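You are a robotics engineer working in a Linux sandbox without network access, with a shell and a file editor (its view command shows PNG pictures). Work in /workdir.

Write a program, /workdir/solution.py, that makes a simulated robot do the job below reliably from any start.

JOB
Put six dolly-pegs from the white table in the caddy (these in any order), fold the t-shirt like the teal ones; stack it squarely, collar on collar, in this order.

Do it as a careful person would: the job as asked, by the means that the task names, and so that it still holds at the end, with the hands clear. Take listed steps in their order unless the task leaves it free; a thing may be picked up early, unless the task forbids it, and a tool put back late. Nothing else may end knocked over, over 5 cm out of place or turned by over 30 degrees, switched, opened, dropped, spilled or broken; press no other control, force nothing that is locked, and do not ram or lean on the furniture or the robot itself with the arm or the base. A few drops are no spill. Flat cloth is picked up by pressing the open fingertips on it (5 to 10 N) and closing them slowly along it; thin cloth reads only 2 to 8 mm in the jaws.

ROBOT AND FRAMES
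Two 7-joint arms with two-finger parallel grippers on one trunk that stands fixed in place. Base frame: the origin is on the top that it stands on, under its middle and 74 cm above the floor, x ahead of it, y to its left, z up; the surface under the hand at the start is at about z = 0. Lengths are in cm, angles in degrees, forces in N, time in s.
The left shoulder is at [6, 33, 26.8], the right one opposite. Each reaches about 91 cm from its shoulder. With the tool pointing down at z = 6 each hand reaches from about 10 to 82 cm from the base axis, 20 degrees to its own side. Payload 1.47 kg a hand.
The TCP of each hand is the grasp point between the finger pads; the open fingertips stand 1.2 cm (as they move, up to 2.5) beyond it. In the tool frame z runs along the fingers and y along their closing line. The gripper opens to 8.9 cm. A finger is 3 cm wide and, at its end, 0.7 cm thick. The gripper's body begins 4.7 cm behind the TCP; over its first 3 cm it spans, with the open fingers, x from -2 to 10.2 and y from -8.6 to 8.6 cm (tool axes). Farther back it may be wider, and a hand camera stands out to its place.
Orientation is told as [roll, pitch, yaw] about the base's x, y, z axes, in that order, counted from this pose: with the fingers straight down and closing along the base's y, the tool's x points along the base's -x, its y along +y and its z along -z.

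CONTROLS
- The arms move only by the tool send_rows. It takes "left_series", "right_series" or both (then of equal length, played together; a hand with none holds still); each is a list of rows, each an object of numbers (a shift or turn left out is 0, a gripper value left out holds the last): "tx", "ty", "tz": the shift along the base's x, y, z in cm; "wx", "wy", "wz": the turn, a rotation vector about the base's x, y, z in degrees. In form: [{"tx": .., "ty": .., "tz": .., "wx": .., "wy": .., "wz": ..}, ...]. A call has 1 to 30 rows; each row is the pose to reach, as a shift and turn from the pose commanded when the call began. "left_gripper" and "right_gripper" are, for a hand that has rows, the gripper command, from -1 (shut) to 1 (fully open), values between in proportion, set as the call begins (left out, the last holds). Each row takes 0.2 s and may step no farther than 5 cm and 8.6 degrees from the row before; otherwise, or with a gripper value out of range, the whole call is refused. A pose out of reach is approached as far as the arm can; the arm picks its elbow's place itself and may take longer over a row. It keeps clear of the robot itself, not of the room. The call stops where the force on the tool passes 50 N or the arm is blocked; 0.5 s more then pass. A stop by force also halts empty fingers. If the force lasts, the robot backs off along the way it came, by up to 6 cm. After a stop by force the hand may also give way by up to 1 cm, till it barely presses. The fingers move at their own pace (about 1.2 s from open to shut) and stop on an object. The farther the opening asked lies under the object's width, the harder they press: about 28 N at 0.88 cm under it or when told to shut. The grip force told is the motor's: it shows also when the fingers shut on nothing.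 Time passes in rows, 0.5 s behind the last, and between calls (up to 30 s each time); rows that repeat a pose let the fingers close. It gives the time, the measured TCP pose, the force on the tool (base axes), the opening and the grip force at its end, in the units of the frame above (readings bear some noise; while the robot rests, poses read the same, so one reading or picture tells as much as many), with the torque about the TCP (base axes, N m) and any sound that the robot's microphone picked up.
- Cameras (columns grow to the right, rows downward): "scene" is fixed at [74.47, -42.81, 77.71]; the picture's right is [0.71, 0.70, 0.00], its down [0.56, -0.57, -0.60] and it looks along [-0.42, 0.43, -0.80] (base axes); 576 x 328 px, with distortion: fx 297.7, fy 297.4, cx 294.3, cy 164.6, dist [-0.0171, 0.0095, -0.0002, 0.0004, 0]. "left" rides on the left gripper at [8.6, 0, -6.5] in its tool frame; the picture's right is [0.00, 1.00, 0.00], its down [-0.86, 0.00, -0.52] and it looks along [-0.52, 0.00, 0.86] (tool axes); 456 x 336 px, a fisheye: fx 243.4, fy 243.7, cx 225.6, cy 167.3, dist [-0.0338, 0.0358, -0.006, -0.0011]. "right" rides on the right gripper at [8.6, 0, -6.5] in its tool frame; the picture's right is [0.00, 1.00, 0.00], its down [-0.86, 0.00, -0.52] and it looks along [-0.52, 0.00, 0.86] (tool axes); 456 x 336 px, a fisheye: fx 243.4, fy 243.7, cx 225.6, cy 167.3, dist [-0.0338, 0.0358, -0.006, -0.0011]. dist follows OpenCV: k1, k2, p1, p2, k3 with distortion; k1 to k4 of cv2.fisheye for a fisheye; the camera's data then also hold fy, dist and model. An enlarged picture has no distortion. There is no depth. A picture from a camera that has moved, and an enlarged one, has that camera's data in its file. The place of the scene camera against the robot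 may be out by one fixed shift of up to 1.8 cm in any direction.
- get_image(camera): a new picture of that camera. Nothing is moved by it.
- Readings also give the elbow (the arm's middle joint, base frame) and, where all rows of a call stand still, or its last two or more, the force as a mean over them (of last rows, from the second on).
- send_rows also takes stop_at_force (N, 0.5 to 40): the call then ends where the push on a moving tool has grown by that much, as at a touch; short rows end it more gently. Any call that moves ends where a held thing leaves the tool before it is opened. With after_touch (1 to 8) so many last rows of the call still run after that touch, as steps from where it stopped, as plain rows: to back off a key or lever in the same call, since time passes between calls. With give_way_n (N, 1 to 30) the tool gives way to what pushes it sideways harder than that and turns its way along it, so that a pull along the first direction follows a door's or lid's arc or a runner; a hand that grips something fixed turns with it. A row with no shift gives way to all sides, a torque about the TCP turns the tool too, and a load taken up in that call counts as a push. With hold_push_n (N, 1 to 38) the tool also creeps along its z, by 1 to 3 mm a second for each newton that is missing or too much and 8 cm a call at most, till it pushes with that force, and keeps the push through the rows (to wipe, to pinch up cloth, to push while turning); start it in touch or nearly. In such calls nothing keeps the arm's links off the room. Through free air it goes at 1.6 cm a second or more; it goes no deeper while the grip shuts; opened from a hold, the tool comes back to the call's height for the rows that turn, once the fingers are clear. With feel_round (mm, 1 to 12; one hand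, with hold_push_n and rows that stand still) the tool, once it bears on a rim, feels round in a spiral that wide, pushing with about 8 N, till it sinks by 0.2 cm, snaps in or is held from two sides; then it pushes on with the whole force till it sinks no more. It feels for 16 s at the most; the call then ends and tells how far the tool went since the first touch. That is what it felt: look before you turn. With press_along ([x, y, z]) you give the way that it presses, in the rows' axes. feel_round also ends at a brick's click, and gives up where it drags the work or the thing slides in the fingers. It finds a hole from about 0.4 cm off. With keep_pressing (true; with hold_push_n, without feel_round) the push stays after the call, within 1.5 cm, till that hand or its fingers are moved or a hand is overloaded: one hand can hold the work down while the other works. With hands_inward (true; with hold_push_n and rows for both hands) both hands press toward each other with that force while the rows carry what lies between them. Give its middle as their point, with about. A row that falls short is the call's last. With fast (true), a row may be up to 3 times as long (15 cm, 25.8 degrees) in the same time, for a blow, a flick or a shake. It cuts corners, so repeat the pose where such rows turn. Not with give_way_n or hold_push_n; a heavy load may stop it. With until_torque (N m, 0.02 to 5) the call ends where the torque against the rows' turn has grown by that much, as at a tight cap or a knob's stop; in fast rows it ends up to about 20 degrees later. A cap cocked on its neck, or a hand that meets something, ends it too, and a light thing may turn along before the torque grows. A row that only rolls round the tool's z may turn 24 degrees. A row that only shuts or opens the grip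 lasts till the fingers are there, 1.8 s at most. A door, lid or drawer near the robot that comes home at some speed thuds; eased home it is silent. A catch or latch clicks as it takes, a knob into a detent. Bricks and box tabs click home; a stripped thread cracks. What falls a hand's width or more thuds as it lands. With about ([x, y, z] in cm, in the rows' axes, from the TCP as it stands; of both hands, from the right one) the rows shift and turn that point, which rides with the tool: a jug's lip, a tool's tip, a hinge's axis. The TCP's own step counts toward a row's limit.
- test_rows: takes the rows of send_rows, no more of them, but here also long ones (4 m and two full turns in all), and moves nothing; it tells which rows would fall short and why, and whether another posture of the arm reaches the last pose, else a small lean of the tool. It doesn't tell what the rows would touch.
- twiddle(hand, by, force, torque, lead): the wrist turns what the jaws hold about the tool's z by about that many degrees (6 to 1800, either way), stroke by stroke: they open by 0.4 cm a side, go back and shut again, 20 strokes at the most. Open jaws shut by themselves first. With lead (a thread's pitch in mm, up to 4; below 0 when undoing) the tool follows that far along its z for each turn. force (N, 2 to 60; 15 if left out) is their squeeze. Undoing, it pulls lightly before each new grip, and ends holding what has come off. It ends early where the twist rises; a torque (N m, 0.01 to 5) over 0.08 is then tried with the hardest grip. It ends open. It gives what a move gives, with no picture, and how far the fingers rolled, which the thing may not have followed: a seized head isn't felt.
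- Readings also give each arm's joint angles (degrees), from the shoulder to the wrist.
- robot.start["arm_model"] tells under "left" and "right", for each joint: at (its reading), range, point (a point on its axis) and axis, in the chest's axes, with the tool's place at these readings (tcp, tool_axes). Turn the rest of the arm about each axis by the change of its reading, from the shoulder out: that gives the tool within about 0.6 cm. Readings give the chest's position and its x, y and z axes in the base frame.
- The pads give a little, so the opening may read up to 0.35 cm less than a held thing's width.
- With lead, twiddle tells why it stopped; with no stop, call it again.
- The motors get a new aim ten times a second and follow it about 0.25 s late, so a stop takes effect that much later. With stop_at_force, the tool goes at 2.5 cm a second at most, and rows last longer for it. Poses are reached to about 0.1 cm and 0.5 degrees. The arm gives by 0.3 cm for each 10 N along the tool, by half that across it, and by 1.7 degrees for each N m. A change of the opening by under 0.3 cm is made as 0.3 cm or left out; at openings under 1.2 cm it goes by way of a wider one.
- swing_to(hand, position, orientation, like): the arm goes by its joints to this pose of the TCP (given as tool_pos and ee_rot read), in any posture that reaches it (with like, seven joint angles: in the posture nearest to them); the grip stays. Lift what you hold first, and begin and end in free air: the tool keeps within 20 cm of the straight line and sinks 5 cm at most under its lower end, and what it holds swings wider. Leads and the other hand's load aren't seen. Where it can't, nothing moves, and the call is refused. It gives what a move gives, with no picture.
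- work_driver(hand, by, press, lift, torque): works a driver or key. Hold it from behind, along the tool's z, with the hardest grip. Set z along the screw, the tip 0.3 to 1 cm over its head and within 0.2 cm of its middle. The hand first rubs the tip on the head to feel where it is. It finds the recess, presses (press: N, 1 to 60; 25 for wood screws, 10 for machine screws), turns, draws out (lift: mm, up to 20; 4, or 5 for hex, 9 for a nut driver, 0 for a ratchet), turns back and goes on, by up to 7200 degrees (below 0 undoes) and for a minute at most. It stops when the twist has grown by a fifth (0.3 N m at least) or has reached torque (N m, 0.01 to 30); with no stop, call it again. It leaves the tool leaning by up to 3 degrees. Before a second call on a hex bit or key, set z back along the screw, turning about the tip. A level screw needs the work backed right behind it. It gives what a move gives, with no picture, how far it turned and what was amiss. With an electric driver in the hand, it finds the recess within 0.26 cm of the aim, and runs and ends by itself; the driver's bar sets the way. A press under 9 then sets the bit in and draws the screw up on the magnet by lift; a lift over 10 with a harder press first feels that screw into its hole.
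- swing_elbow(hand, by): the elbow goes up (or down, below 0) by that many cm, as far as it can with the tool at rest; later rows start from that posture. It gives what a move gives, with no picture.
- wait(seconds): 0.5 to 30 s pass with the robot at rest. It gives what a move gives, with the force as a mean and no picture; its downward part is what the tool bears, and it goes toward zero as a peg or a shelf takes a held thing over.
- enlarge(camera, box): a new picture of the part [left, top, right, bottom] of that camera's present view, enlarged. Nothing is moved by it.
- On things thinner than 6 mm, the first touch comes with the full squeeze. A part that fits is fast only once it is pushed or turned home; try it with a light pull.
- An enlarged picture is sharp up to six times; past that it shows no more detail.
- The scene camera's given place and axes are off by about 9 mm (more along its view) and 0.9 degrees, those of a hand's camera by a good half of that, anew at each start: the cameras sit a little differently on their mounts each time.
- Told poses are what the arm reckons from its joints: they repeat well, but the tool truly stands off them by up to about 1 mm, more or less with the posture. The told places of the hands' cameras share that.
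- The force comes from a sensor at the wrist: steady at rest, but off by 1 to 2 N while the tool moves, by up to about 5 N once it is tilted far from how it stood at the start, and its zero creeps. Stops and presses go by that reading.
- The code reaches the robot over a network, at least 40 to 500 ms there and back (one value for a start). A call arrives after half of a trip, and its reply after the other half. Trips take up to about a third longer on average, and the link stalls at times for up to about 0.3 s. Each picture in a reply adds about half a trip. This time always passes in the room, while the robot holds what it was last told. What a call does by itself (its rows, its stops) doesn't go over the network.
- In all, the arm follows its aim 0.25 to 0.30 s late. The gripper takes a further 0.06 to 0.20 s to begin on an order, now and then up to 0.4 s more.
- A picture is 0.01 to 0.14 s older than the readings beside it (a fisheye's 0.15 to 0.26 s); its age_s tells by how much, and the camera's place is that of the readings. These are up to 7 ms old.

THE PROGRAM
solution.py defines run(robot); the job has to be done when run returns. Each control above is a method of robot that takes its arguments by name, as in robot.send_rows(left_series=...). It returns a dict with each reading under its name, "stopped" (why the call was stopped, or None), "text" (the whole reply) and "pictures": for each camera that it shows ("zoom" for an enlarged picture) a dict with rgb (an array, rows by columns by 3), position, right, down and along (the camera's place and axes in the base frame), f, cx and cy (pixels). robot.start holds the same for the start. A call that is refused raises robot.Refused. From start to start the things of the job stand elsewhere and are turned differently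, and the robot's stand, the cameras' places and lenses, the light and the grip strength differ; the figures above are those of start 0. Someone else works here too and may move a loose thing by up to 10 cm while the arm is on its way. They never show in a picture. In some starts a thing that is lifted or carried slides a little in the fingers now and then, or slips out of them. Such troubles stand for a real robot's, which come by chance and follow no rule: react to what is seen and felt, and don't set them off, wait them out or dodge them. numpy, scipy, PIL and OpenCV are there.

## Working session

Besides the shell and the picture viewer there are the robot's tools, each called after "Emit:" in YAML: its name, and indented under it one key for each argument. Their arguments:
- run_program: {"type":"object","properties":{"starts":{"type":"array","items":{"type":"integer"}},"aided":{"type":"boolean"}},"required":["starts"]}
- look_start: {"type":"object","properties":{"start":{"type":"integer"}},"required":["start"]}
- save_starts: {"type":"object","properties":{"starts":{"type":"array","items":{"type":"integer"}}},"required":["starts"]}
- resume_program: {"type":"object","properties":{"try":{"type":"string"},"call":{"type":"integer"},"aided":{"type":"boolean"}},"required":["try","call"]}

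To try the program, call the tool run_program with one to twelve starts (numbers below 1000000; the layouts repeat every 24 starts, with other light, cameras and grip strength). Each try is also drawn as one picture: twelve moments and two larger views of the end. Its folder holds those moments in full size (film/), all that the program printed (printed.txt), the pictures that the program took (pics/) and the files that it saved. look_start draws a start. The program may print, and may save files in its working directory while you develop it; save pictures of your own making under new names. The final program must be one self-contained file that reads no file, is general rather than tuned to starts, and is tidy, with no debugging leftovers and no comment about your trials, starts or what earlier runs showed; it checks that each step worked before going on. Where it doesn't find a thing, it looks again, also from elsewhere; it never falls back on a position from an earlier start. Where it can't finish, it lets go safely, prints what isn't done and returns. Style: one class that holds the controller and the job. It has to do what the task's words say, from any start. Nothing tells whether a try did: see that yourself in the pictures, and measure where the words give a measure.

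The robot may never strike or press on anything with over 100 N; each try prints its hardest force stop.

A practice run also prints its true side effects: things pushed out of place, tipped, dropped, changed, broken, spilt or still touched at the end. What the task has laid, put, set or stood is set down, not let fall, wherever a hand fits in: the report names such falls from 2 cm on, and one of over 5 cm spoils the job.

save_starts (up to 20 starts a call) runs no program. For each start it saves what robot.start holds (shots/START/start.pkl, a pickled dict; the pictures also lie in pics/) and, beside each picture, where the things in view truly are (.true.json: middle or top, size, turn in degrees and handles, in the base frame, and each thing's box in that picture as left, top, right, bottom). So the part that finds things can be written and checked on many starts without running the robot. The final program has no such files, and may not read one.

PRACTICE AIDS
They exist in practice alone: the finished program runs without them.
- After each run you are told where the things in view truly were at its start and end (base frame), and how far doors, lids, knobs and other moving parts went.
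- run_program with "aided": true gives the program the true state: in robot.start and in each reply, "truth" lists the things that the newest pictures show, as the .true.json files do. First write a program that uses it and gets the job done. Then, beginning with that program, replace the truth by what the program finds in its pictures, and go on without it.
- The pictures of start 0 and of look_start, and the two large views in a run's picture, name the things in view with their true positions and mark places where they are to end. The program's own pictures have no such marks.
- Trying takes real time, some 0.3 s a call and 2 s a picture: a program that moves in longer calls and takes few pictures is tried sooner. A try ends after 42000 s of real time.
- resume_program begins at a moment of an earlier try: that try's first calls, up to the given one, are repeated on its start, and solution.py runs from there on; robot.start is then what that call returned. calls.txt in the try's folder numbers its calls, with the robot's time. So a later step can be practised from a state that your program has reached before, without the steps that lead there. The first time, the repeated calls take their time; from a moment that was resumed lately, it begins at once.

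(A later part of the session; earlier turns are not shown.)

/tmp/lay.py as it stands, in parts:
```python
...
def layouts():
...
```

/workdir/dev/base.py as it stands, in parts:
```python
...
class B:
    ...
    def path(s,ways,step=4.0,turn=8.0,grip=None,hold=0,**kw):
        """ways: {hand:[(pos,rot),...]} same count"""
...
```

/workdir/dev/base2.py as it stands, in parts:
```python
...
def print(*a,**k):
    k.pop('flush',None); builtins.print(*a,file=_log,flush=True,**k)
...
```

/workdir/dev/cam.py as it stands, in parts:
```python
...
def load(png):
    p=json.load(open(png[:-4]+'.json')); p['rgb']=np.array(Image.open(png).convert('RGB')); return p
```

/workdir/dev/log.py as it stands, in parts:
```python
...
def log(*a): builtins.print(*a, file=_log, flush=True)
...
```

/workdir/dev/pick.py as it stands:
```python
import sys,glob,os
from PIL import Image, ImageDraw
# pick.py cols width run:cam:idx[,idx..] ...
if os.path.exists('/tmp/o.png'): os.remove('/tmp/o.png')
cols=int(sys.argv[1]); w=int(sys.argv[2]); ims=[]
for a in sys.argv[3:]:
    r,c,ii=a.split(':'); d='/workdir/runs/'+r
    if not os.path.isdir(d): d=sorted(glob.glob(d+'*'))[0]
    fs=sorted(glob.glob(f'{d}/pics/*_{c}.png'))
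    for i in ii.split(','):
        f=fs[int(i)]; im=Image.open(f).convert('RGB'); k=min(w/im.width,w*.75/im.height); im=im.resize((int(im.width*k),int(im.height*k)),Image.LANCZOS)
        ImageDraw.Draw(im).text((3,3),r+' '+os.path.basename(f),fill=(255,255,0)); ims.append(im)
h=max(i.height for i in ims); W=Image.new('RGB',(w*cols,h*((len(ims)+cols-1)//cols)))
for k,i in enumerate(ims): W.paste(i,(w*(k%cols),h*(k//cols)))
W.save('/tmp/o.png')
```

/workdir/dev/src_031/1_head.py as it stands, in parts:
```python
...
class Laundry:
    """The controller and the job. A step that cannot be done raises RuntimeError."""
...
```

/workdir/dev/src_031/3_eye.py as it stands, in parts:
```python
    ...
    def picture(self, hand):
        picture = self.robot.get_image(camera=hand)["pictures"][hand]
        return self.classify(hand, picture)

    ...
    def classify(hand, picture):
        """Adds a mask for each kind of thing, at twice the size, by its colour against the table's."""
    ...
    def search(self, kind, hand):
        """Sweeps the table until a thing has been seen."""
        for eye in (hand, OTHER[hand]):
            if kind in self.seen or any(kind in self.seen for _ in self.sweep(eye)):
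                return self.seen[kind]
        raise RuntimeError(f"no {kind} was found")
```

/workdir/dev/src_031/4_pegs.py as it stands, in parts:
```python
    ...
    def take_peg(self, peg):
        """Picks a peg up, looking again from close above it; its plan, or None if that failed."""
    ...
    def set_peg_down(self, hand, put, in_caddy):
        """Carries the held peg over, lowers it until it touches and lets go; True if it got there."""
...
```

View /tmp/o.png

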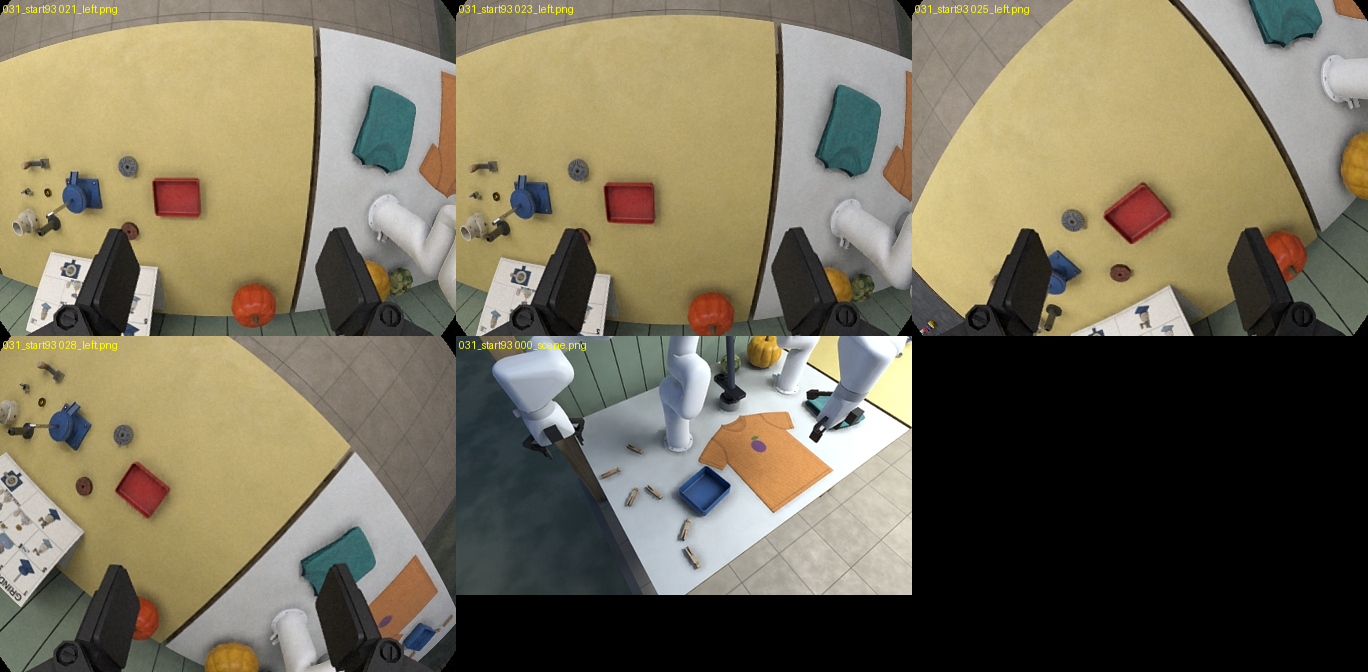

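```bash
cd /workdir; cat runs/031_start81/printed.txt; grep -n "STOP" runs/031_start81/log.txt | sed 's/.*STOP/STOP/' | cut -c1-250; grep -n "set_peg_down" runs/031_start81/log.txt; sed -n 145,196p runs/031_start81/log.txt | cut -c1-200
```

```text
Not done: stowing the pegs (a peg could not be set down).
STOP stopped in row 10 (left hand): the force on the tool changed by as much as was asked; the commanded pose now lies on the row's line, as far along as the tool got
STOP stopped in row 1 (left hand): the force on the tool passed its limit at 50 N (the readings are from after the stop); the commanded pose is now the measured one
STOP stopped in row 12 (left hand): the force on the tool changed by as much as was asked; the commanded pose now lies on the row's line, as far along as the tool got
STOP stopped in row 12 (left hand): the force on the tool changed by as much as was asked; the commanded pose now lies on the row's line, as far along as the tool got
STOP stopped in row 6 (right hand): the force on the tool changed by as much as was asked; the commanded pose now lies on the row's line, as far along as the tool got
STOP stopped in row 24 (right hand): the force on the tool changed by as much as was asked; the commanded pose now lies on the row's line, as far along as the tool got
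61:set_peg_down ['right', [19.9, -21.7, 1.2, 74.2, 20.0, 0.0], True] -> False 
77:set_peg_down ['left', [20.0, -21.6, 0.9, 253.9, -8.0, 0.0], True] -> False 
103:set_peg_down ['left', [19.9, -21.5, 0.9, 254.0, -8.0, 0.0], True] -> True 
125:set_peg_down ['left', [17.0, -20.6, 1.2, 254.0, -8.0, -10.0], True] -> True 
153:set_peg_down ['left', [22.8, -22.3, 0.6, 254.0, 0.0, 0.0], True] -> True 
168:set_peg_down ['left', [19.9, -21.5, 2.6, 164.0, 0.0, 10.0], True] -> False 
199:set_peg_down ['left', [19.9, -21.5, 2.9, 344.1, 10.0, -10.0], True] -> True 
215:set_peg_down ['right', [19.0, -24.4, 3.3, 343.8, 28.0, -10.0], True] -> False 
238:set_peg_down ['left', [20.8, -18.7, 2.2, 163.8, 0.0, 0.0], True] -> True 
  swing left [ 22.8 -22.3  12.2 254.    0.    0. ] ok [ 75.  25.  -2.  97.   1.  58. 146.] 
  pic left 30
in_place ['left', 'caddy', 5.0] -> True 
  send 11 None {'stop_at_force': 6} [ 228 t=214] l [  22.8  -22.4    2.8 -105.9    0.1   -0.1] F[-0.6, -0.2, -0.3] w1.61 g27.9 | r [ 35.2 -57.3  28.  140.    0.   -0.1] F[-0.2, -0.3, -0.3] w8.88 g0.1
  send 10 None {'stop_at_force': 3.5} [ 231 t=217] l [  22.8  -22.4    0.6 -105.9    0.     0. ] F[-0.3, -0.6, 1.2] w1.61 g27.5 | r [ 35.2 -57.3  28.  140.    0.   -0.1] F[-0.2, -0.2, -0.3] w8.88 g0.0
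  send 1 None {} [ 233 t=218] l [  22.8  -22.3    0.7 -105.9    0.1   -0.1] F[-0.7, 0.0, -0.3] w1.61 g28.1 | r [ 35.2 -57.3  28.  140.    0.   -0.1] F[-0.1, -0.3, -0.3] w8.88 g0.0
  send 1 2.3 {} [ 234 t=219] l [  22.8  -22.3    0.8 -105.9   -0.4    0. ] F[-0.6, -0.1, -0.3] w2.33 g0.0 | r [ 35.2 -57.3  28.  140.    0.   -0.1] F[-0.2, -0.1, -0.3] w8.88 g0.1
  send 6 None {} [ 235 t=221] l [  22.8  -22.4   12.1 -106.5    0.2    0.4] F[-0.6, 0.0, -0.5] w2.33 g0.0 | r [ 35.2 -57.3  28.  140.    0.   -0.1] F[-0.2, -0.1, -0.3] w8.88 g0.2
set_peg_down ['left', [22.8, -22.3, 0.6, 254.0, 0.0, 0.0], True] -> True 
  send 1 8.9 {} [ 237 t=222] l [  22.9  -22.4   12.2 -106.4    0.2    0.4] F[-0.5, 0.0, -0.4] w8.88 g0.0 | r [ 35.2 -57.3  28.  140.    0.   -0.1] F[-0.2, -0.2, -0.4] w8.88 g0.0
  swing left [ 18.5 -16.1  22.9 104.3  17.    0. ] ok [ 74.  -7.   2. 126.   0.  44.   0.] 
  pic left 31
measure ['caddy', [19.9, -21.5, -16.0], 34, 'left'] -> {'area': 188.12, 'whole': 1.0, 'centre': [19.88, -21.53], 'contents': 46.38, 'place': [19.88, -21.54, -15.96], 'size': [14.85, 12.98]} 
plan_peg  -> ['left', [70.8, 7.9, 0.2, -79.2, 0.0, 0.0], [19.9, -21.5, 2.6, 164.0, 0.0, 10.0], True] 
  send 1 8.9 {} [ 242 t=228] l [ 18.5 -16.1  22.9 104.4  17.1  -0.2] F[-0.7, 0.1, -0.2] w8.88 g0.0 | r [ 35.2 -57.3  28.  140.    0.   -0.1] F[-0.2, -0.3, -0.1] w8.88 g0.1
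  swing left [ 70.8   7.9  11.8 -79.2   0.    0. ] ok [ 22.  54.  -1.  49.   1.  76. 122.] 
  pic left 32
  send 6 3.4 {} [ 247 t=233] l [ 70.8   7.9   2.8 -78.8  -0.2   0.2] F[-0.4, -0.3, -0.1] w3.36 g0.1 | r [ 35.2 -57.3  28.  140.    0.   -0.1] F[-0.2, -0.2, -0.1] w8.88 g0.1
  send 7 None {'stop_at_force': 5} [ 248 t=235] l [ 70.9   7.9   0.2 -79.    0.4   0.1] F[-0.3, 0.3, -0.2] w3.36 g0.1 | r [ 35.2 -57.3  28.  140.    0.   -0.1] F[-0.2, -0.3, -0.2] w8.88 g0.1
  send 1 0 {} [ 250 t=236] l [ 70.9   7.9   0.2 -79.    0.4   0.1] F[-0.7, -0.2, -0.1] w1.61 g27.8 | r [ 35.2 -57.3  28.  140.    0.   -0.1] F[-0.4, -0.2, -0.1] w8.88 g0.0
  send 6 None {} [ 252 t=238] l [ 70.8   7.9  11.8 -79.    0.   -0.2] F[-0.3, 0.0, -0.8] w1.61 g27.5 | r [ 35.2 -57.3  28.  140.    0.   -0.1] F[-0.3, -0.2, -0.2] w8.88 g0.1
take_peg  -> ['left', [19.9, -21.5, 2.6, 164.0, 0.0, 10.0], True] 
  swing left [ 20.2 -20.5  14.  164.    0.   10. ] ok [ 72.  13.   2. 114.   7.  45.  53.] 
set_peg_down ['left', [19.9, -21.5, 2.6, 164.0, 0.0, 10.0], True] -> False 
  send 1 8.9 {} [ 261 t=248] l [ 20.1 -20.6  14.  164.    0.2   9.9] F[-0.5, 0.0, -0.1] w8.88 g0.1 | r [ 35.1 -57.3  28.  140.    0.   -0.1] F[-0.3, 0.0, -0.1] w8.88 g0.1
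  swing left [ 18.5 -16.1  22.9 104.3  17.    0. ] ok [ 70.  -7.   6. 126.   1.  44.  -1.] 
  pic left 33
measure ['caddy', [19.9, -21.5, -16.0], 34, 'left'] -> {'area': 187.92, 'whole': 1.0, 'centre': [19.83, -21.52], 'contents': 45.89, 'place': [19.85, -21.53, -15.94], 'size': [14.87, 12.97]} 
  swing left [ 35.1  57.4  28.  220.    0.    0. ] ok [-39. -19.  -1. 124.  -0.  76.   0.] 
  swing right [ 43.1  -1.9  34.9 220.   17.    0. ] ok [ 38. -14.   1. 113.   0.  64.  -1.] 
  pic right 34
  swing right [ 54.4 -33.   34.9 180.   17.    0. ] ok [ -0. -14.  -0. 113.   0.  64.   0.] 
  pic right 35
  swing right [ 20.1 -12.9  36.  235.    7.1   0. ] ok [ 53. -50.   1. 132.   1.  91.  -1.] 
  pic right 36
plan_peg  -> ['left', [33.6, -35.7, 0.5, 99.9, 10.0, 0.0], [19.9, -21.5, 2.9, 344.1, 10.0, -10.0], True] 
  send 1 8.9 {} [ 275 t=261] l [  35.1   57.4   28.  -140.1    0.     0. ] F[-0.3, 0.0, -0.2] w8.88 g0.1 | r [  20.2  -13.    36.  -125.     7.2    0. ] F[-0.6, -0.3, 0.0] w8.88 g0.0
  swing right [ 35.1 -57.4  28.  140.    0.    0. ] ok [-38. -19.  -1. 124.  -0.  75.   0.] 
  swing left [ 33.4 -34.6  11.9  99.9  10.    0. ] ok [ 66.  51.   1.  58.   2.  62. -14.] 
  pic left 37
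  send 5 3.4 {} [ 284 t=272] l [ 33.4 -35.5   3.1  99.1  10.3  -0.2] F[-0.2, -0.1, -0.1] w3.36 g0.0 | r [ 35.2 -57.4  28.  140.2   0.2   0. ] F[-0.5, 0.0, -0.3] w8.88 g0.0
  send 7 None {'stop_at_force': 5} [ 286 t=274] l [ 33.6 -35.4   0.5  99.1  10.    0.3] F[-0.6, -0.3, 0.1] w3.36 g0.0 | r [ 35.2 -57.4  28.  140.2   0.2   0. ] F[-0.4, -0.1, -0.2] w8.88 g0.0
  send 1 0 {} [ 288 t=275] l [ 33.6 -35.4   0.5  99.1  10.1   0.3] F[-0.7, -0.3, -0.1] w1.61 g28.0 | r [ 35.2 -57.4  28.  140.2   0.2   0. ] F[-0.3, -0.2, -0.2] w8.88 g0.1
  send 6 None {} [ 290 t=278] l [ 33.4 -34.3  11.9  99.1  10.1  -0.1] F[-0.5, -0.1, -0.4] w1.61 g28.6 | r [ 35.2 -57.4  28.  140.2   0.2   0. ] F[-0.5, -0.2, -0.2] w8.88 g0.1
take_peg  -> ['left', [19.9, -21.5, 2.9, 344.1, 10.0, -10.0], True] 
   REFUSED it found no way there; nothing moved
  swing left [ 21.1 -20.8  14.2 344.1  10.  -10. ] ok [  71.   19.   -3.  104.   18.   57. -138.] 
  pic left 38
in_place ['left', 'caddy', 5.0] -> True 
  send 11 None {'stop_at_force': 6} [ 306 t=288] l [ 19.8 -21.5   5.  -16.1  10.  -10. ] F[-0.2, -0.1, -0.1] w1.61 g28.1 | r [ 35.2 -57.4  28.  140.2   0.2   0. ] F[-0.4, -0.1, -0.2] w8.88 g0.0
  send 16 None {'stop_at_force': 3.5} [ 311 t=291] l [ 19.9 -21.5   2.7 -16.   10.  -10. ] F[-0.1, -0.5, 0.3] w1.61 g28.0 | r [ 35.2 -57.4  28.  140.2   0.2   0. ] F[-0.4, -0.1, -0.3] w8.88 g0.1 STOP 
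  send 1 None {} [ 312 t=292] l [ 19.9 -21.5   2.8 -16.   10.  -10. ] F[-0.5, 0.0, -0.2] w1.61 g28.4 | r [ 35.2 -57.4  28.  140.2   0.2   0. ] F[-0.2, -0.1, -0.1] w8.88 g0.0
```

```bash
cd /workdir; python3 dev/pick.py 3 456 031_start81:right:-5,-4,-3,-2,-15,-14; ls -d runs/*/pics | wc -l; ls runs/*/pics/*_left.png | wc -l; ls runs/*/pics/*_right.png | wc -l; ls shots | wc -l; cat dev/t3.py | head -60
```

```text
56
1261
1035
24
import sys,time,glob; sys.path.insert(0,'/workdir/dev'); from lay import layouts
exec(''.join(open(f).read() for f in sorted(glob.glob('/workdir/src/[1-6]_*.py'))))
np.set_printoptions(precision=0,suppress=True,linewidth=200)
def world(Lo):
    J=Laundry(SimpleNamespace(start=Lo['st'])); mk=lambda p,sz:SimpleNamespace(place=p,centre=p[:2],size=np.array(sz),on_cloth=False)
    J.seen=dict(caddy=mk(Lo['caddy'],[15,13]),shirt=mk(Lo['shirt'],[44.6,51.3]),pile=mk(Lo['pile'],[21.5,17.7]))
    sh=Lo['shirt']; J.table_marks+=[*Lo['pegs'][:,:2],*spread(Lo['pile'],[21.5,17.7]),*spread(Lo['caddy'],[15,13]),*beside(sh,np.array([22.3,22.3,-12,-12,-22.3,-22.3]),np.array([16.6,-16.6,25.5,-25.5,7,-7]))]
    return J
if __name__=='__main__':
  for s,Lo in layouts().items():
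    if Lo['caddy'] is None or Lo['pile'] is None or (len(sys.argv)>1 and str(s) not in sys.argv[1:]): continue
    J=world(Lo); t=time.time(); sh=Lo['shirt']
    try:
        strip=J.plan_strip(); t1=time.time()-t
        _,berth,poses=J.plan_berth(strip[None],np.zeros(1))
        J.pile_home=Lo['pile']; places,ps,costs=J.pushes(berth,np.arange(1,45,1.),25); off=places[:,-1]-Lo['pile']; miss=np.hypot(np.linalg.norm(off[:,:2],axis=1),off[:,2]/6)
        best=np.argsort(miss+.3*costs)[:400]; ok=best[J.push_room(ps[best])>0]
        print(s,'shirt',sh,'strip',strip,'pile',Lo['pile'],'berth',berth,'gap %.1f'%apart(strip,[44.6,18],berth,PILE_SIZE),'ease grip %.1f lift %.1f zig %.1f pick %.1f lay %.1f carry %.1f push %.1f'%(J.ease(J.reaching_shirt()),J.ease(J.lifting(strip)).min(),J.ease(J.zigzag(strip)).min(),J.ease(J.picking(strip)),J.ease(J.laying(berth)).min(),J.ease(J.carrying(strip,berth)),J.push_room(poses[None])[0]),'rob %.1f'%J.ease(J.laying(berth+[1.2,.2,3.3])),'back %.1f'%(miss[ok[0]] if len(ok) else -1),'t %.1f %.1f'%(t1,time.time()-t-t1))
    except RuntimeError as e: print(s,e)
```

View /tmp/o.png

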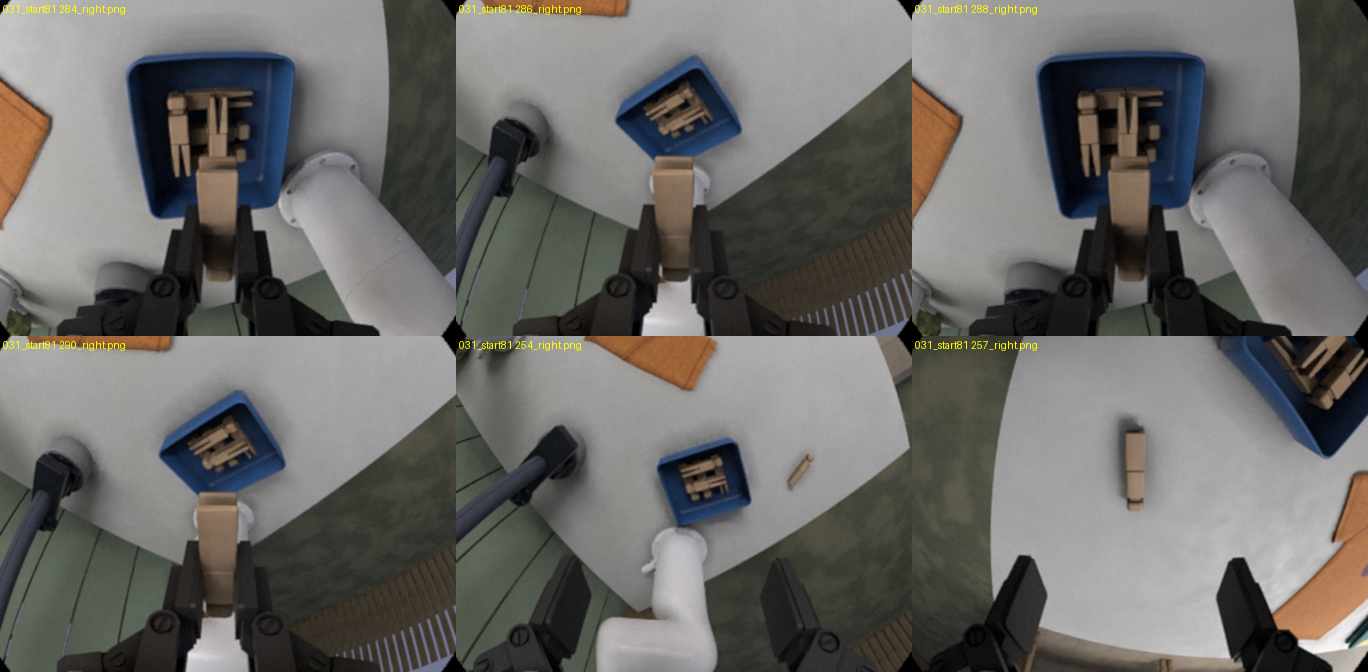

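```bash
cd /workdir; cat dev/lay.py; cat > dev/fp.py <<'E'
import sys,time,glob,re,pickle; sys.path.insert(0,'/workdir/dev'); from lay import layouts; from cam import load
exec(''.join(open(f).read() for f in sorted(glob.glob('/workdir/src/[1-6]_*.py'))))
cv2.setNumThreads(1)
L=layouts(); out=[]
def ring(picture,blob):
    patch = cv2.fillConvexPoly(np.zeros_like(picture["peg"]), cv2.convexHull(blob.pixels), 1)
    reach = int(0.3 * np.sqrt(patch.sum())) + 3
    inner = cv2.dilate(patch, np.ones((3, 3)), iterations=reach)
    r = cv2.dilate(inner, np.ones((3, 3)), iterations=reach) > inner
    m=cv2.fillPoly(np.zeros_like(patch),[blob.pixels],1)[::2,::2]>0
    c=np.log(np.median(picture['rgb'][m],0)+4.) if m.any() else np.zeros(3)
    return picture['shirt'][r].mean(),picture['table'][r].mean(),c[0]-c[1],c[2]-c[1]
fs=sorted(glob.glob('/workdir/runs/*/pics/*_left.png')+glob.glob('/workdir/runs/*/pics/*_right.png'))[int(sys.argv[1])::2]
for f in fs:
    s=int(re.search(r'start(\d+)',f).group(1)); Lo=L[s%24]; p=load(f)
    if p['position'][2]<28: continue
    hand='left' if 'left' in f else 'right'; J=Laundry(SimpleNamespace(start=Lo['st'])); p['position']=np.array(p['position']); p=J.classify(hand,p)
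    for kind in ('print','caddy','pile','peg'):
        for b in getattr(J,'spot_'+kind)(p):
            if np.linalg.norm(b.centre-J.base[hand])>88: continue
            out.append((f,s,kind,b.centre,b.area,b.whole,getattr(b,'size',None),ring(p,b)))
pickle.dump(out,open(f'/tmp/fp{sys.argv[1]}.pkl','wb'))
E
export OPENBLAS_NUM_THREADS=1; (timeout 550 python3 dev/fp.py 0 & timeout 550 python3 dev/fp.py 1; wait) 2>&1 | tail
```

```text
import json,glob,pickle,numpy as np,re,ast
def layouts():
    out={}
    for s in range(24):
        th={}
        for f in glob.glob(f'/workdir/shots/{s}/pics/*.true.json'):
            for t in json.load(open(f))['things']:
                if 'centre' in t: th[(t['name'],tuple(t['centre']))]=t
        for d in glob.glob(f'/workdir/runs/*_start{s}/data.pkl'):
            for t in pickle.load(open(d,'rb'))[0]:
                if 'centre' in t: th[(t['name'],tuple(t['centre']))]=t
        for d in glob.glob(f'/workdir/runs/009_start{s}/log.txt'):
            t=ast.literal_eval(open(d).read().split('\n')[1]); th[(t['name'],tuple(t['centre']))]=t
        T=list(th.values()); g=lambda n:[t for t in T if n in t['name']]
        sh=g('orange')[0]; oc=np.array(sh['own_corners'])[:,:2]; neck=np.array(sh['neck'][:2]); hem=(oc[0]+oc[1])/2; a=(hem-neck)/np.linalg.norm(hem-neck)
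        teal=sorted(g('teal'),key=lambda t:-t['centre'][2]); c=g('caddy')
        out[s]=dict(shirt=np.r_[neck+21*a,np.degrees(np.arctan2(a[1],a[0]))],pile=np.r_[teal[0]['centre'][:2],teal[0]['yaw']-90] if teal else None,
            caddy=np.r_[c[0]['centre'][:2],c[0]['yaw']] if c else None,pegs=np.array([[*t['centre'][:2],t['yaw']+90] for t in g('peg')]),
            st=pickle.load(open(f'/workdir/shots/{s}/start.pkl','rb')))
    out[14].update(pile=np.array([31.1,63.1,0]),caddy=np.array([14.5,-15.3,8.]))
    out[19].update(pile=np.array([26.9,64.8,26]),caddy=np.array([3.1,-14.3,-5.]))
    out[18].update(pile=np.array([51.7,51.1,5]),caddy=np.array([9.2,-15.4,21.]))
    out[22].update(caddy=np.array([10.9,-16.5,69.]))
    out[23].update(pile=np.array([39.5,62,-3]),caddy=np.array([8.6,-16.4,82.]))
    return out
```

```bash
cd /workdir; cat > dev/fp2.py <<'E'
import sys,pickle,numpy as np; sys.path.insert(0,'/workdir/dev'); from lay import layouts
np.set_printoptions(precision=2,suppress=True,linewidth=200)
L=layouts(); out=pickle.load(open('/tmp/fp0.pkl','rb'))+pickle.load(open('/tmp/fp1.pkl','rb'))
for kind,key,tol in (('print','shirt',30),('caddy','caddy',14),('pile','pile',45)):
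    good=[];print('==',kind)
    for f,s,k,c,a,w,sz,r in out:
        if k!=kind: continue
        if np.linalg.norm(c-L[s%24][key][:2])>tol and not (kind=='print' and r[0]>.3 and r[3]>.1): print('  FALSE',f[14:],c,round(a),w,sz,np.array(r))
        else: good.append([a,*r])
    print(len(good)); print(np.percentile(good,[0,1,5,50,95,100],axis=0))
P=[(f,s,c,a,w,sz,r) for f,s,k,c,a,w,sz,r in out if k=='peg']
print(len(P),np.percentile([[a,*r] for f,s,c,a,w,sz,r in P],[0,1,5,50,95,100],axis=0))
for f,s,c,a,w,sz,r in P:
    if c[1]>15 or c[1]<-62 or c[0]<-8 or c[0]>75: print('  PEG?',f[14:],c,round(a),w,sz,np.array(r))
for s in L: print(s,L[s]['shirt'],L[s]['caddy'],L[s]['pile'])
E
python3 dev/fp2.py | cut -c1-170 | head -150
```

```text
== print
  FALSE 022_start62/pics/230_left.png [ 18.28 117.  ] 26 False None [ 0.01  0.    0.83 -0.04]
  FALSE 022_start65/pics/009_left.png [11.62 99.37] 40 False None [ 0.03  0.02  0.82 -0.02]
  FALSE 022_start69/pics/009_left.png [ 9.98 96.31] 17 False None [ 0.02  0.    0.72 -0.05]
  FALSE 022_start71/pics/287_left.png [ 19.03 118.69] 42 False None [ 0.01  0.    1.06 -0.18]
  FALSE 028_start62/pics/051_left.png [ 18.   117.01] 20 False None [ 0.09  0.    0.84 -0.05]
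  FALSE 030_start62/pics/050_left.png [ 18.18 117.16] 17 False None [ 0.15  0.    0.84 -0.05]
  FALSE 030_start69/pics/009_left.png [ 9.85 97.2 ] 19 False None [ 0.01  0.    0.8  -0.04]
  FALSE 031_start89/pics/009_left.png [ 9.57 97.89] 28 False None [ 0.02  0.    0.71 -0.04]
  FALSE 022_start71/pics/241_left.png [ 20.29 117.59] 17 False None [ 0.21  0.    1.05 -0.19]
  FALSE 028_start65/pics/009_left.png [11.68 98.9 ] 43 False None [ 0.02  0.03  0.83 -0.06]
  FALSE 030_start65/pics/009_left.png [11.73 98.93] 38 False None [ 0.04  0.01  0.84 -0.08]
  FALSE 031_start93/pics/004_left.png [32.82 86.07] 38 False None [ 0.06  0.    0.42 -0.06]
  FALSE 031_start93/pics/004_left.png [28.43 72.26] 39 False None [0.01 0.   0.46 0.  ]
1072
[[15.63  0.34  0.    0.24  0.11]
 [18.57  0.53  0.    0.29  0.19]
 [26.72  0.71  0.    0.32  0.25]
 [31.6   1.    0.    0.38  0.4 ]
 [38.32  1.    0.19  0.46  0.47]
 [43.33  1.    0.33  0.54  0.52]]
== caddy
  FALSE 022_start71/pics/200_right.png [-57.29 -25.32] 381 False [67.13 10.55] [ 0.    0.02 -0.11  0.26]
  FALSE 022_start71/pics/198_right.png [-42.62 -68.55] 190 False [54.25  6.94] [ 0.    0.   -0.11  0.27]
984
[[ 90.09   0.     0.21  -0.58   0.12]
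 [ 97.28   0.     0.37  -0.57   0.19]
 [114.24   0.     0.49  -0.52   0.24]
 [197.92   0.     0.72  -0.39   0.38]
 [256.05   0.24   0.93  -0.24   0.49]
 [283.21   0.56   1.    -0.05   0.6 ]]
== pile
473
[[251.43   0.     0.01  -0.74  -0.09]
 [260.04   0.     0.32  -0.69  -0.09]
 [293.33   0.     0.46  -0.66  -0.08]
 [351.25   0.07   0.69  -0.59   0.  ]
 [382.3    0.27   0.89  -0.47   0.08]
 [403.46   0.35   1.    -0.36   0.11]]
3023 [[ 4.38  0.    0.   -0.03 -0.47]
 [ 7.89  0.    0.54  0.04 -0.28]
 [ 9.92  0.    0.72  0.07 -0.25]
 [14.18  0.    1.    0.12 -0.16]
 [20.14  0.    1.    0.2  -0.09]
 [23.99  0.88  1.    0.3  -0.03]]
  PEG? 022_start52/pics/223_left.png [75.07 13.58] 13 False [6.59 2.72] [ 0.08  0.8   0.01 -0.07]
  PEG? 022_start58/pics/223_left.png [68.39 17.  ] 7 False [7.51 1.22] [ 0.    1.    0.03 -0.11]
  PEG? 022_start58/pics/223_left.png [68.5  38.29] 6 False [6.03 1.54] [ 0.    1.    0.02 -0.11]
  PEG? 022_start62/pics/100_right.png [ 15.01 -62.89] 8 False [7.24 0.5 ] [ 0.    0.55  0.04 -0.07]
  PEG? 022_start62/pics/175_right.png [ 16.13 -63.29] 10 False [6.85 1.11] [ 0.    0.55  0.05 -0.07]
  PEG? 022_start62/pics/207_right.png [  5.12 -98.73] 14 False [7.96 1.23] [ 0.    0.63  0.05 -0.05]
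  PEG? 022_start62/pics/224_left.png [-5.44 63.29] 17 False [8.94 1.91] [ 0.    0.59  0.02 -0.1 ]
  PEG? 022_start62/pics/256_left.png [-9.21 69.64] 6 False [7.26 1.83] [ 0.1   0.48  0.07 -0.19]
  PEG? 022_start69/pics/029_right.png [-10.96  41.79] 5 True [8.51 1.48] [ 0.4   0.5   0.06 -0.1 ]
  PEG? 022_start69/pics/039_right.png [-64.54 -18.6 ] 17 False [7.07 2.71] [ 0.    0.92  0.06 -0.06]
  PEG? 022_start69/pics/039_right.png [  5.55 -63.8 ] 19 True [7.29 1.94] [ 0.    0.81  0.14 -0.16]
  PEG? 022_start69/pics/073_right.png [  5.13 -63.52] 11 False [6.41 1.52] [ 0.    0.87  0.13 -0.13]
  PEG? 022_start69/pics/097_right.png [-60.35 -13.83] 8 False [6.76 1.38] [ 0.    0.89  0.06 -0.06]
  PEG? 022_start69/pics/164_right.png [-9.94 38.82] 13 False [6.46 2.55] [ 0.05  0.71  0.07 -0.07]
  PEG? 028_start65/pics/027_right.png [-10.07  43.11] 8 False [7.63 1.98] [ 0.13  0.56  0.05 -0.11]
  PEG? 028_start69/pics/039_right.png [  5.57 -63.8 ] 20 True [7.3  1.99] [ 0.    0.8   0.13 -0.16]
  PEG? 028_start69/pics/050_left.png [-33.77  52.77] 4 False [6.44 0.74] [ 0.14  0.44  0.18 -0.29]
  PEG? 030_start48/pics/052_right.png [68.86 18.29] 9 False [6.2  1.84] [ 0.    0.61  0.02 -0.06]
  PEG? 030_start62/pics/044_left.png [-5.32 63.7 ] 17 False [7.8  2.42] [ 0.    0.55  0.02 -0.1 ]
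  PEG? 030_start69/pics/029_right.png [-10.93  41.93] 5 True [8.27 1.31] [ 0.4   0.5   0.07 -0.1 ]
  PEG? 030_start69/pics/039_right.png [  5.55 -63.76] 19 True [7.2  2.02] [ 0.    0.79  0.14 -0.13]
  PEG? 031_start74/pics/204_left.png [-6.26 47.13] 9 False [6.19 2.59] [ 0.    0.74  0.05 -0.12]
  PEG? 031_start77/pics/183_right.png [   2.53 -108.71] 18 False [6.95 1.5 ] [ 0.    0.91  0.05 -0.04]
  PEG? 031_start78/pics/320_left.png [-16.31 -39.02] 12 False [6.61 1.87] [ 0.    0.77  0.1  -0.22]
  PEG? 031_start85/pics/299_left.png [74.52 29.1 ] 8 False [6.62 1.98] [ 0.    1.    0.08 -0.14]
  PEG? 031_start93/pics/000_right.png [  4.53 -63.68] 11 True [7.4  1.67] [ 0.    0.97  0.11 -0.14]
  PEG? 031_start93/pics/021_left.png [-36.57 -20.66] 6 False [6.99 0.89] [ 0.    0.55  0.05 -0.11]
  PEG? 022_start51/pics/035_right.png [80.59  0.61] 8 False [7.35 2.35] [ 0.    0.91  0.04 -0.04]
  PEG? 022_start62/pics/126_right.png [ 15.81 -63.06] 8 False [6.86 0.89] [ 0.    0.54  0.04 -0.07]
  PEG? 022_start62/pics/154_right.png [ 15.82 -62.97] 8 False [6.1  0.82] [ 0.    0.56  0.04 -0.08]
  PEG? 022_start62/pics/199_left.png [-22.93 -46.13] 9 False [6.38 1.6 ] [ 0.    0.84  0.05 -0.18]
  PEG? 022_start64/pics/265_left.png [82.67 30.08] 6 True [6.04 2.48] [ 0.    0.97  0.03 -0.04]
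  PEG? 022_start65/pics/027_right.png [-10.06  43.51] 10 False [8.35 2.07] [ 0.11  0.56  0.04 -0.07]
  PEG? 022_start65/pics/215_right.png [ 26.69 -62.44] 16 True [7.31 1.85] [ 0.    1.    0.11 -0.13]
  PEG? 022_start65/pics/289_left.png [  8.26 107.98] 14 False [7.16 2.73] [ 0.88  0.    0.12 -0.47]
  PEG? 022_start69/pics/000_right.png [ 20.07 -62.04] 15 True [7.34 1.78] [ 0.    0.96  0.08 -0.11]
  PEG? 022_start69/pics/000_right.png [  5.57 -64.45] 13 True [7.41 1.75] [ 0.    0.98  0.09 -0.14]
  PEG? 022_start69/pics/027_right.png [  5.53 -63.56] 13 True [6.96 1.61] [ 0.    0.8   0.13 -0.16]
  PEG? 022_start69/pics/036_right.png [  5.02 -64.97] 12 False [6.99 1.4 ] [ 0.    0.89  0.12 -0.15]
  PEG? 022_start69/pics/066_right.png [  5.43 -63.94] 19 True [7.32 1.96] [ 0.    0.79  0.12 -0.2 ]
  PEG? 022_start69/pics/076_right.png [  5.65 -63.47] 16 True [7.04 1.75] [ 0.    0.9   0.11 -0.16]
  PEG? 022_start69/pics/166_right.png [-34.81  -6.97] 14 False [6.3  2.36] [ 0.    0.81  0.05 -0.07]
  PEG? 022_start69/pics/214_left.png [-34.04  53.17] 4 False [6.17 0.91] [ 0.15  0.44  0.19 -0.33]
  PEG? 022_start69/pics/239_left.png [-51.72  35.38] 8 False [8.26 1.34] [ 0.3   0.5   0.07 -0.15]
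  PEG? 028_start48/pics/052_right.png [68.85 18.39] 8 False [6.34 1.74] [ 0.    0.62  0.03 -0.06]
  PEG? 028_start52/pics/009_left.png [84.43 58.68] 9 False [6.66 1.46] [ 0.    1.    0.03 -0.09]
  PEG? 028_start62/pics/047_left.png [-3.5  65.37] 13 False [6.83 2.47] [ 0.    1.    0.01 -0.1 ]
  PEG? 028_start64/pics/058_left.png [77.94 30.74] 6 True [6.72 2.41] [ 0.    1.    0.03 -0.04]
  PEG? 028_start69/pics/000_right.png [ 20.07 -62.04] 15 True [7.34 1.78] [ 0.    0.96  0.08 -0.11]
  PEG? 028_start69/pics/000_right.png [  5.57 -64.45] 13 True [7.41 1.75] [ 0.    0.98  0.09 -0.14]
  PEG? 028_start69/pics/020_left.png [-34.01  53.13] 6 False [6.94 1.17] [ 0.17  0.44  0.16 -0.34]
  PEG? 028_start69/pics/027_right.png [  5.54 -63.57] 13 True [7.12 1.62] [ 0.    0.79  0.1  -0.16]
  PEG? 028_start69/pics/036_right.png [  5.07 -64.85] 12 False [6.52 1.36] [ 0.    0.9   0.12 -0.13]
  PEG? 030_start48/pics/011_left.png [-39.85  37.32] 7 False [7.36 0.81] [ 0.    0.75  0.04 -0.11]
  PEG? 030_start65/pics/083_left.png [  8.37 107.85] 15 False [7.7  2.74] [ 0.86  0.    0.12 -0.47]
  PEG? 030_start69/pics/000_right.png [ 20.07 -62.04] 15 True [7.34 1.78] [ 0.    0.96  0.08 -0.11]
  PEG? 030_start69/pics/000_right.png [  5.57 -64.45] 13 True [7.41 1.75] [ 0.    0.98  0.09 -0.14]
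  PEG? 030_start69/pics/027_right.png [  5.51 -63.59] 13 True [6.92 1.68] [ 0.    0.8   0.1  -0.15]
  PEG? 030_start69/pics/036_right.png [  5.07 -64.73] 12 False [6.69 1.38] [ 0.    0.9   0.14 -0.13]
  PEG? 031_start78/pics/004_left.png [-16.09 -38.87] 11 False [6.35 1.58] [ 0.    0.78  0.12 -0.2 ]
  PEG? 031_start78/pics/322_left.png [-1.21 70.14] 15 False [6.45 2.21] [ 0.    0.75  0.11 -0.3 ]
  PEG? 031_start93/pics/009_left.png [-25.45   3.46] 7 False [8.96 0.89] [ 0.    0.6   0.06 -0.13]
  PEG? 031_start93/pics/009_left.png [-15.92  14.28] 6 False [8.27 0.91] [ 0.    0.54  0.06 -0.11]
0 [41.1  23.98 -0.07] [ 47.9 -12.6 -35. ] [44.  62.9 -5. ]
1 [47.17 16.41 -2.96] [ 29.8 -21.9 -87. ] [37.  58.8 25. ]
2 [41.1  23.98 -0.07] [ 39.7 -10.   96. ] [43.  63.3  7. ]
3 [46.1  23.98 -0.07] [ 24.9  -8.3 170. ] [47.3 64.4 33. ]
4 [47.9  19.36  0.99] [ 12.6 -12.8 169. ] [ 52.7  60.1 -15. ]
5 [41.1  23.98 -0.07] [ 43.7 -31.2 162. ] [49.2 63.3 33. ]
6 [39.09 23.97 -1.45] [ 25.1 -29.2  94. ] [ 37.8  62.5 -12. ]
7 [46.19 22.79 -1.38] [ 14.7 -16.   62. ] [33.4 66.9 18. ]
8 [42.88 23.89  2.44] [   1.9  -16.1 -110. ] [36.7 64.  18. ]
9 [39.78 19.29 -2.77] [ 20.  -21.4 -16. ] [53.2 62.9 29. ]
10 [41.1  24.97  0.73] [ 17.8  -8.4 -75. ] [35.4 64.8 10. ]
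11 [46.1  18.98 -0.07] [ 33.  -22.1  93. ] [42.5 64.  -9. ]
12 [46.1  18.98 -0.07] [  27.9  -27.7 -163. ] [57.  55.7  2. ]
13 [44.99 18.97  2.11] [ 34.1 -24.3 -91. ] [54.6 63.3 -7. ]
14 [35.17 16.01  3.29] [ 14.5 -15.3   8. ] [31.1 63.1  0. ]
15 [46.1  18.98 -0.07] [ 32.2 -15.2  87. ] [ 46.6  58.1 -20. ]
16 [40.39 18.61  1.38] [ 23. -33. 109.] [46.8 61.5 27. ]
17 [29.7  -6.22 -0.59] [  8.9 -57.4  55. ] [ 37.9  34.4 -27. ]
18 [39.9  11.38 -0.59] [  9.2 -15.4  21. ] [51.7 51.1  5. ]
19 [39.4  20.37 -9.68] [  3.1 -14.3  -5. ] [26.9 64.8 26. ]
20 [46.1  18.98 -0.07] [  38.7  -16.1 -179. ] [48.6 59.8  2. ]
21 [31.1  -6.02 -0.07] [ 33.3 -38.5 101. ] [ 31.5  37.5 -13. ]
22 [40.49 20.56  1.52] [ 10.9 -16.5  69. ] [ 46.8  63.9 -11. ]
23 [35.66 17.33  3.63] [  8.6 -16.4  82. ] [39.5 62.  -3. ]
```

```bash
cd /workdir; for f in runs/*/log.txt; do n=$(grep -c "^set_peg_down.*-> False" $f); m=$(grep -c "^set_peg_down" $f); k=$(grep -c "^take_peg.*None" $f); if [ $n -gt 0 -o $k -gt 0 ]; then echo $f slips $n of $m, failed takes $k; fi; done; grep -l "^set_peg_down" runs/*/log.txt | wc -l; sed -n 40,75p runs/031_start81/calls.txt | cut -c1-260
```

```text
runs/011_start0/log.txt slips 0 of 6, failed takes 1
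runs/011_start12/log.txt slips 0 of 6, failed takes 1
runs/011_start14/log.txt slips 0 of 6, failed takes 2
runs/011_start3/log.txt slips 0 of 6, failed takes 1
runs/013_start1/log.txt slips 1 of 7, failed takes 1
runs/013_start16/log.txt slips 0 of 6, failed takes 1
runs/013_start6/log.txt slips 0 of 6, failed takes 1
runs/015_start13/log.txt slips 0 of 6, failed takes 1
runs/015_start18/log.txt slips 1 of 7, failed takes 0
runs/015_start2/log.txt slips 0 of 6, failed takes 1
runs/015_start23/log.txt slips 1 of 7, failed takes 0
runs/021_start29/log.txt slips 0 of 6, failed takes 1
runs/021_start38/log.txt slips 0 of 6, failed takes 1
runs/021_start42/log.txt slips 0 of 6, failed takes 1
runs/021_start45/log.txt slips 0 of 6, failed takes 1
runs/022_start48/log.txt slips 0 of 6, failed takes 1
runs/022_start52/log.txt slips 0 of 6, failed takes 1
runs/022_start56/log.txt slips 0 of 7, failed takes 1
runs/022_start58/log.txt slips 0 of 6, failed takes 1
runs/022_start62/log.txt slips 0 of 6, failed takes 1
runs/022_start65/log.txt slips 0 of 6, failed takes 1
runs/031_start79/log.txt slips 0 of 6, failed takes 1
runs/031_start81/log.txt slips 4 of 9, failed takes 0
runs/031_start83/log.txt slips 0 of 6, failed takes 1
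runs/031_start85/log.txt slips 1 of 7, failed takes 1
64
40 52.7 s swing_to
41 52.8 s get_image
42 54.5 s send_rows
43 56.5 s send_rows
44 58.0 s send_rows
45 59.8 s send_rows
46 63.1 s swing_to
47 65.1 s swing_to
48 69.0 s swing_to
49 71.0 s send_rows
50 75.0 s swing_to
51 75.0 s get_image
52 76.0 s send_rows
53 78.4 s swing_to
54 82.3 s swing_to
55 82.4 s get_image
56 84.1 s send_rows
57 86.1 s send_rows
58 87.5 s send_rows
59 89.3 s send_rows
60 92.0 s swing_to
61 94.8 s swing_to
62 98.4 s swing_to
63 100.4 s send_rows
64 104.0 s swing_to
65 104.1 s get_image
66 107.4 s swing_to
67 110.5 s swing_to
68 110.6 s get_image
69 111.6 s send_rows
70 114.8 s swing_to
71 118.3 s swing_to
72 118.4 s get_image
73 120.3 s send_rows
74 122.3 s send_rows
75 123.7 s send_rows
```

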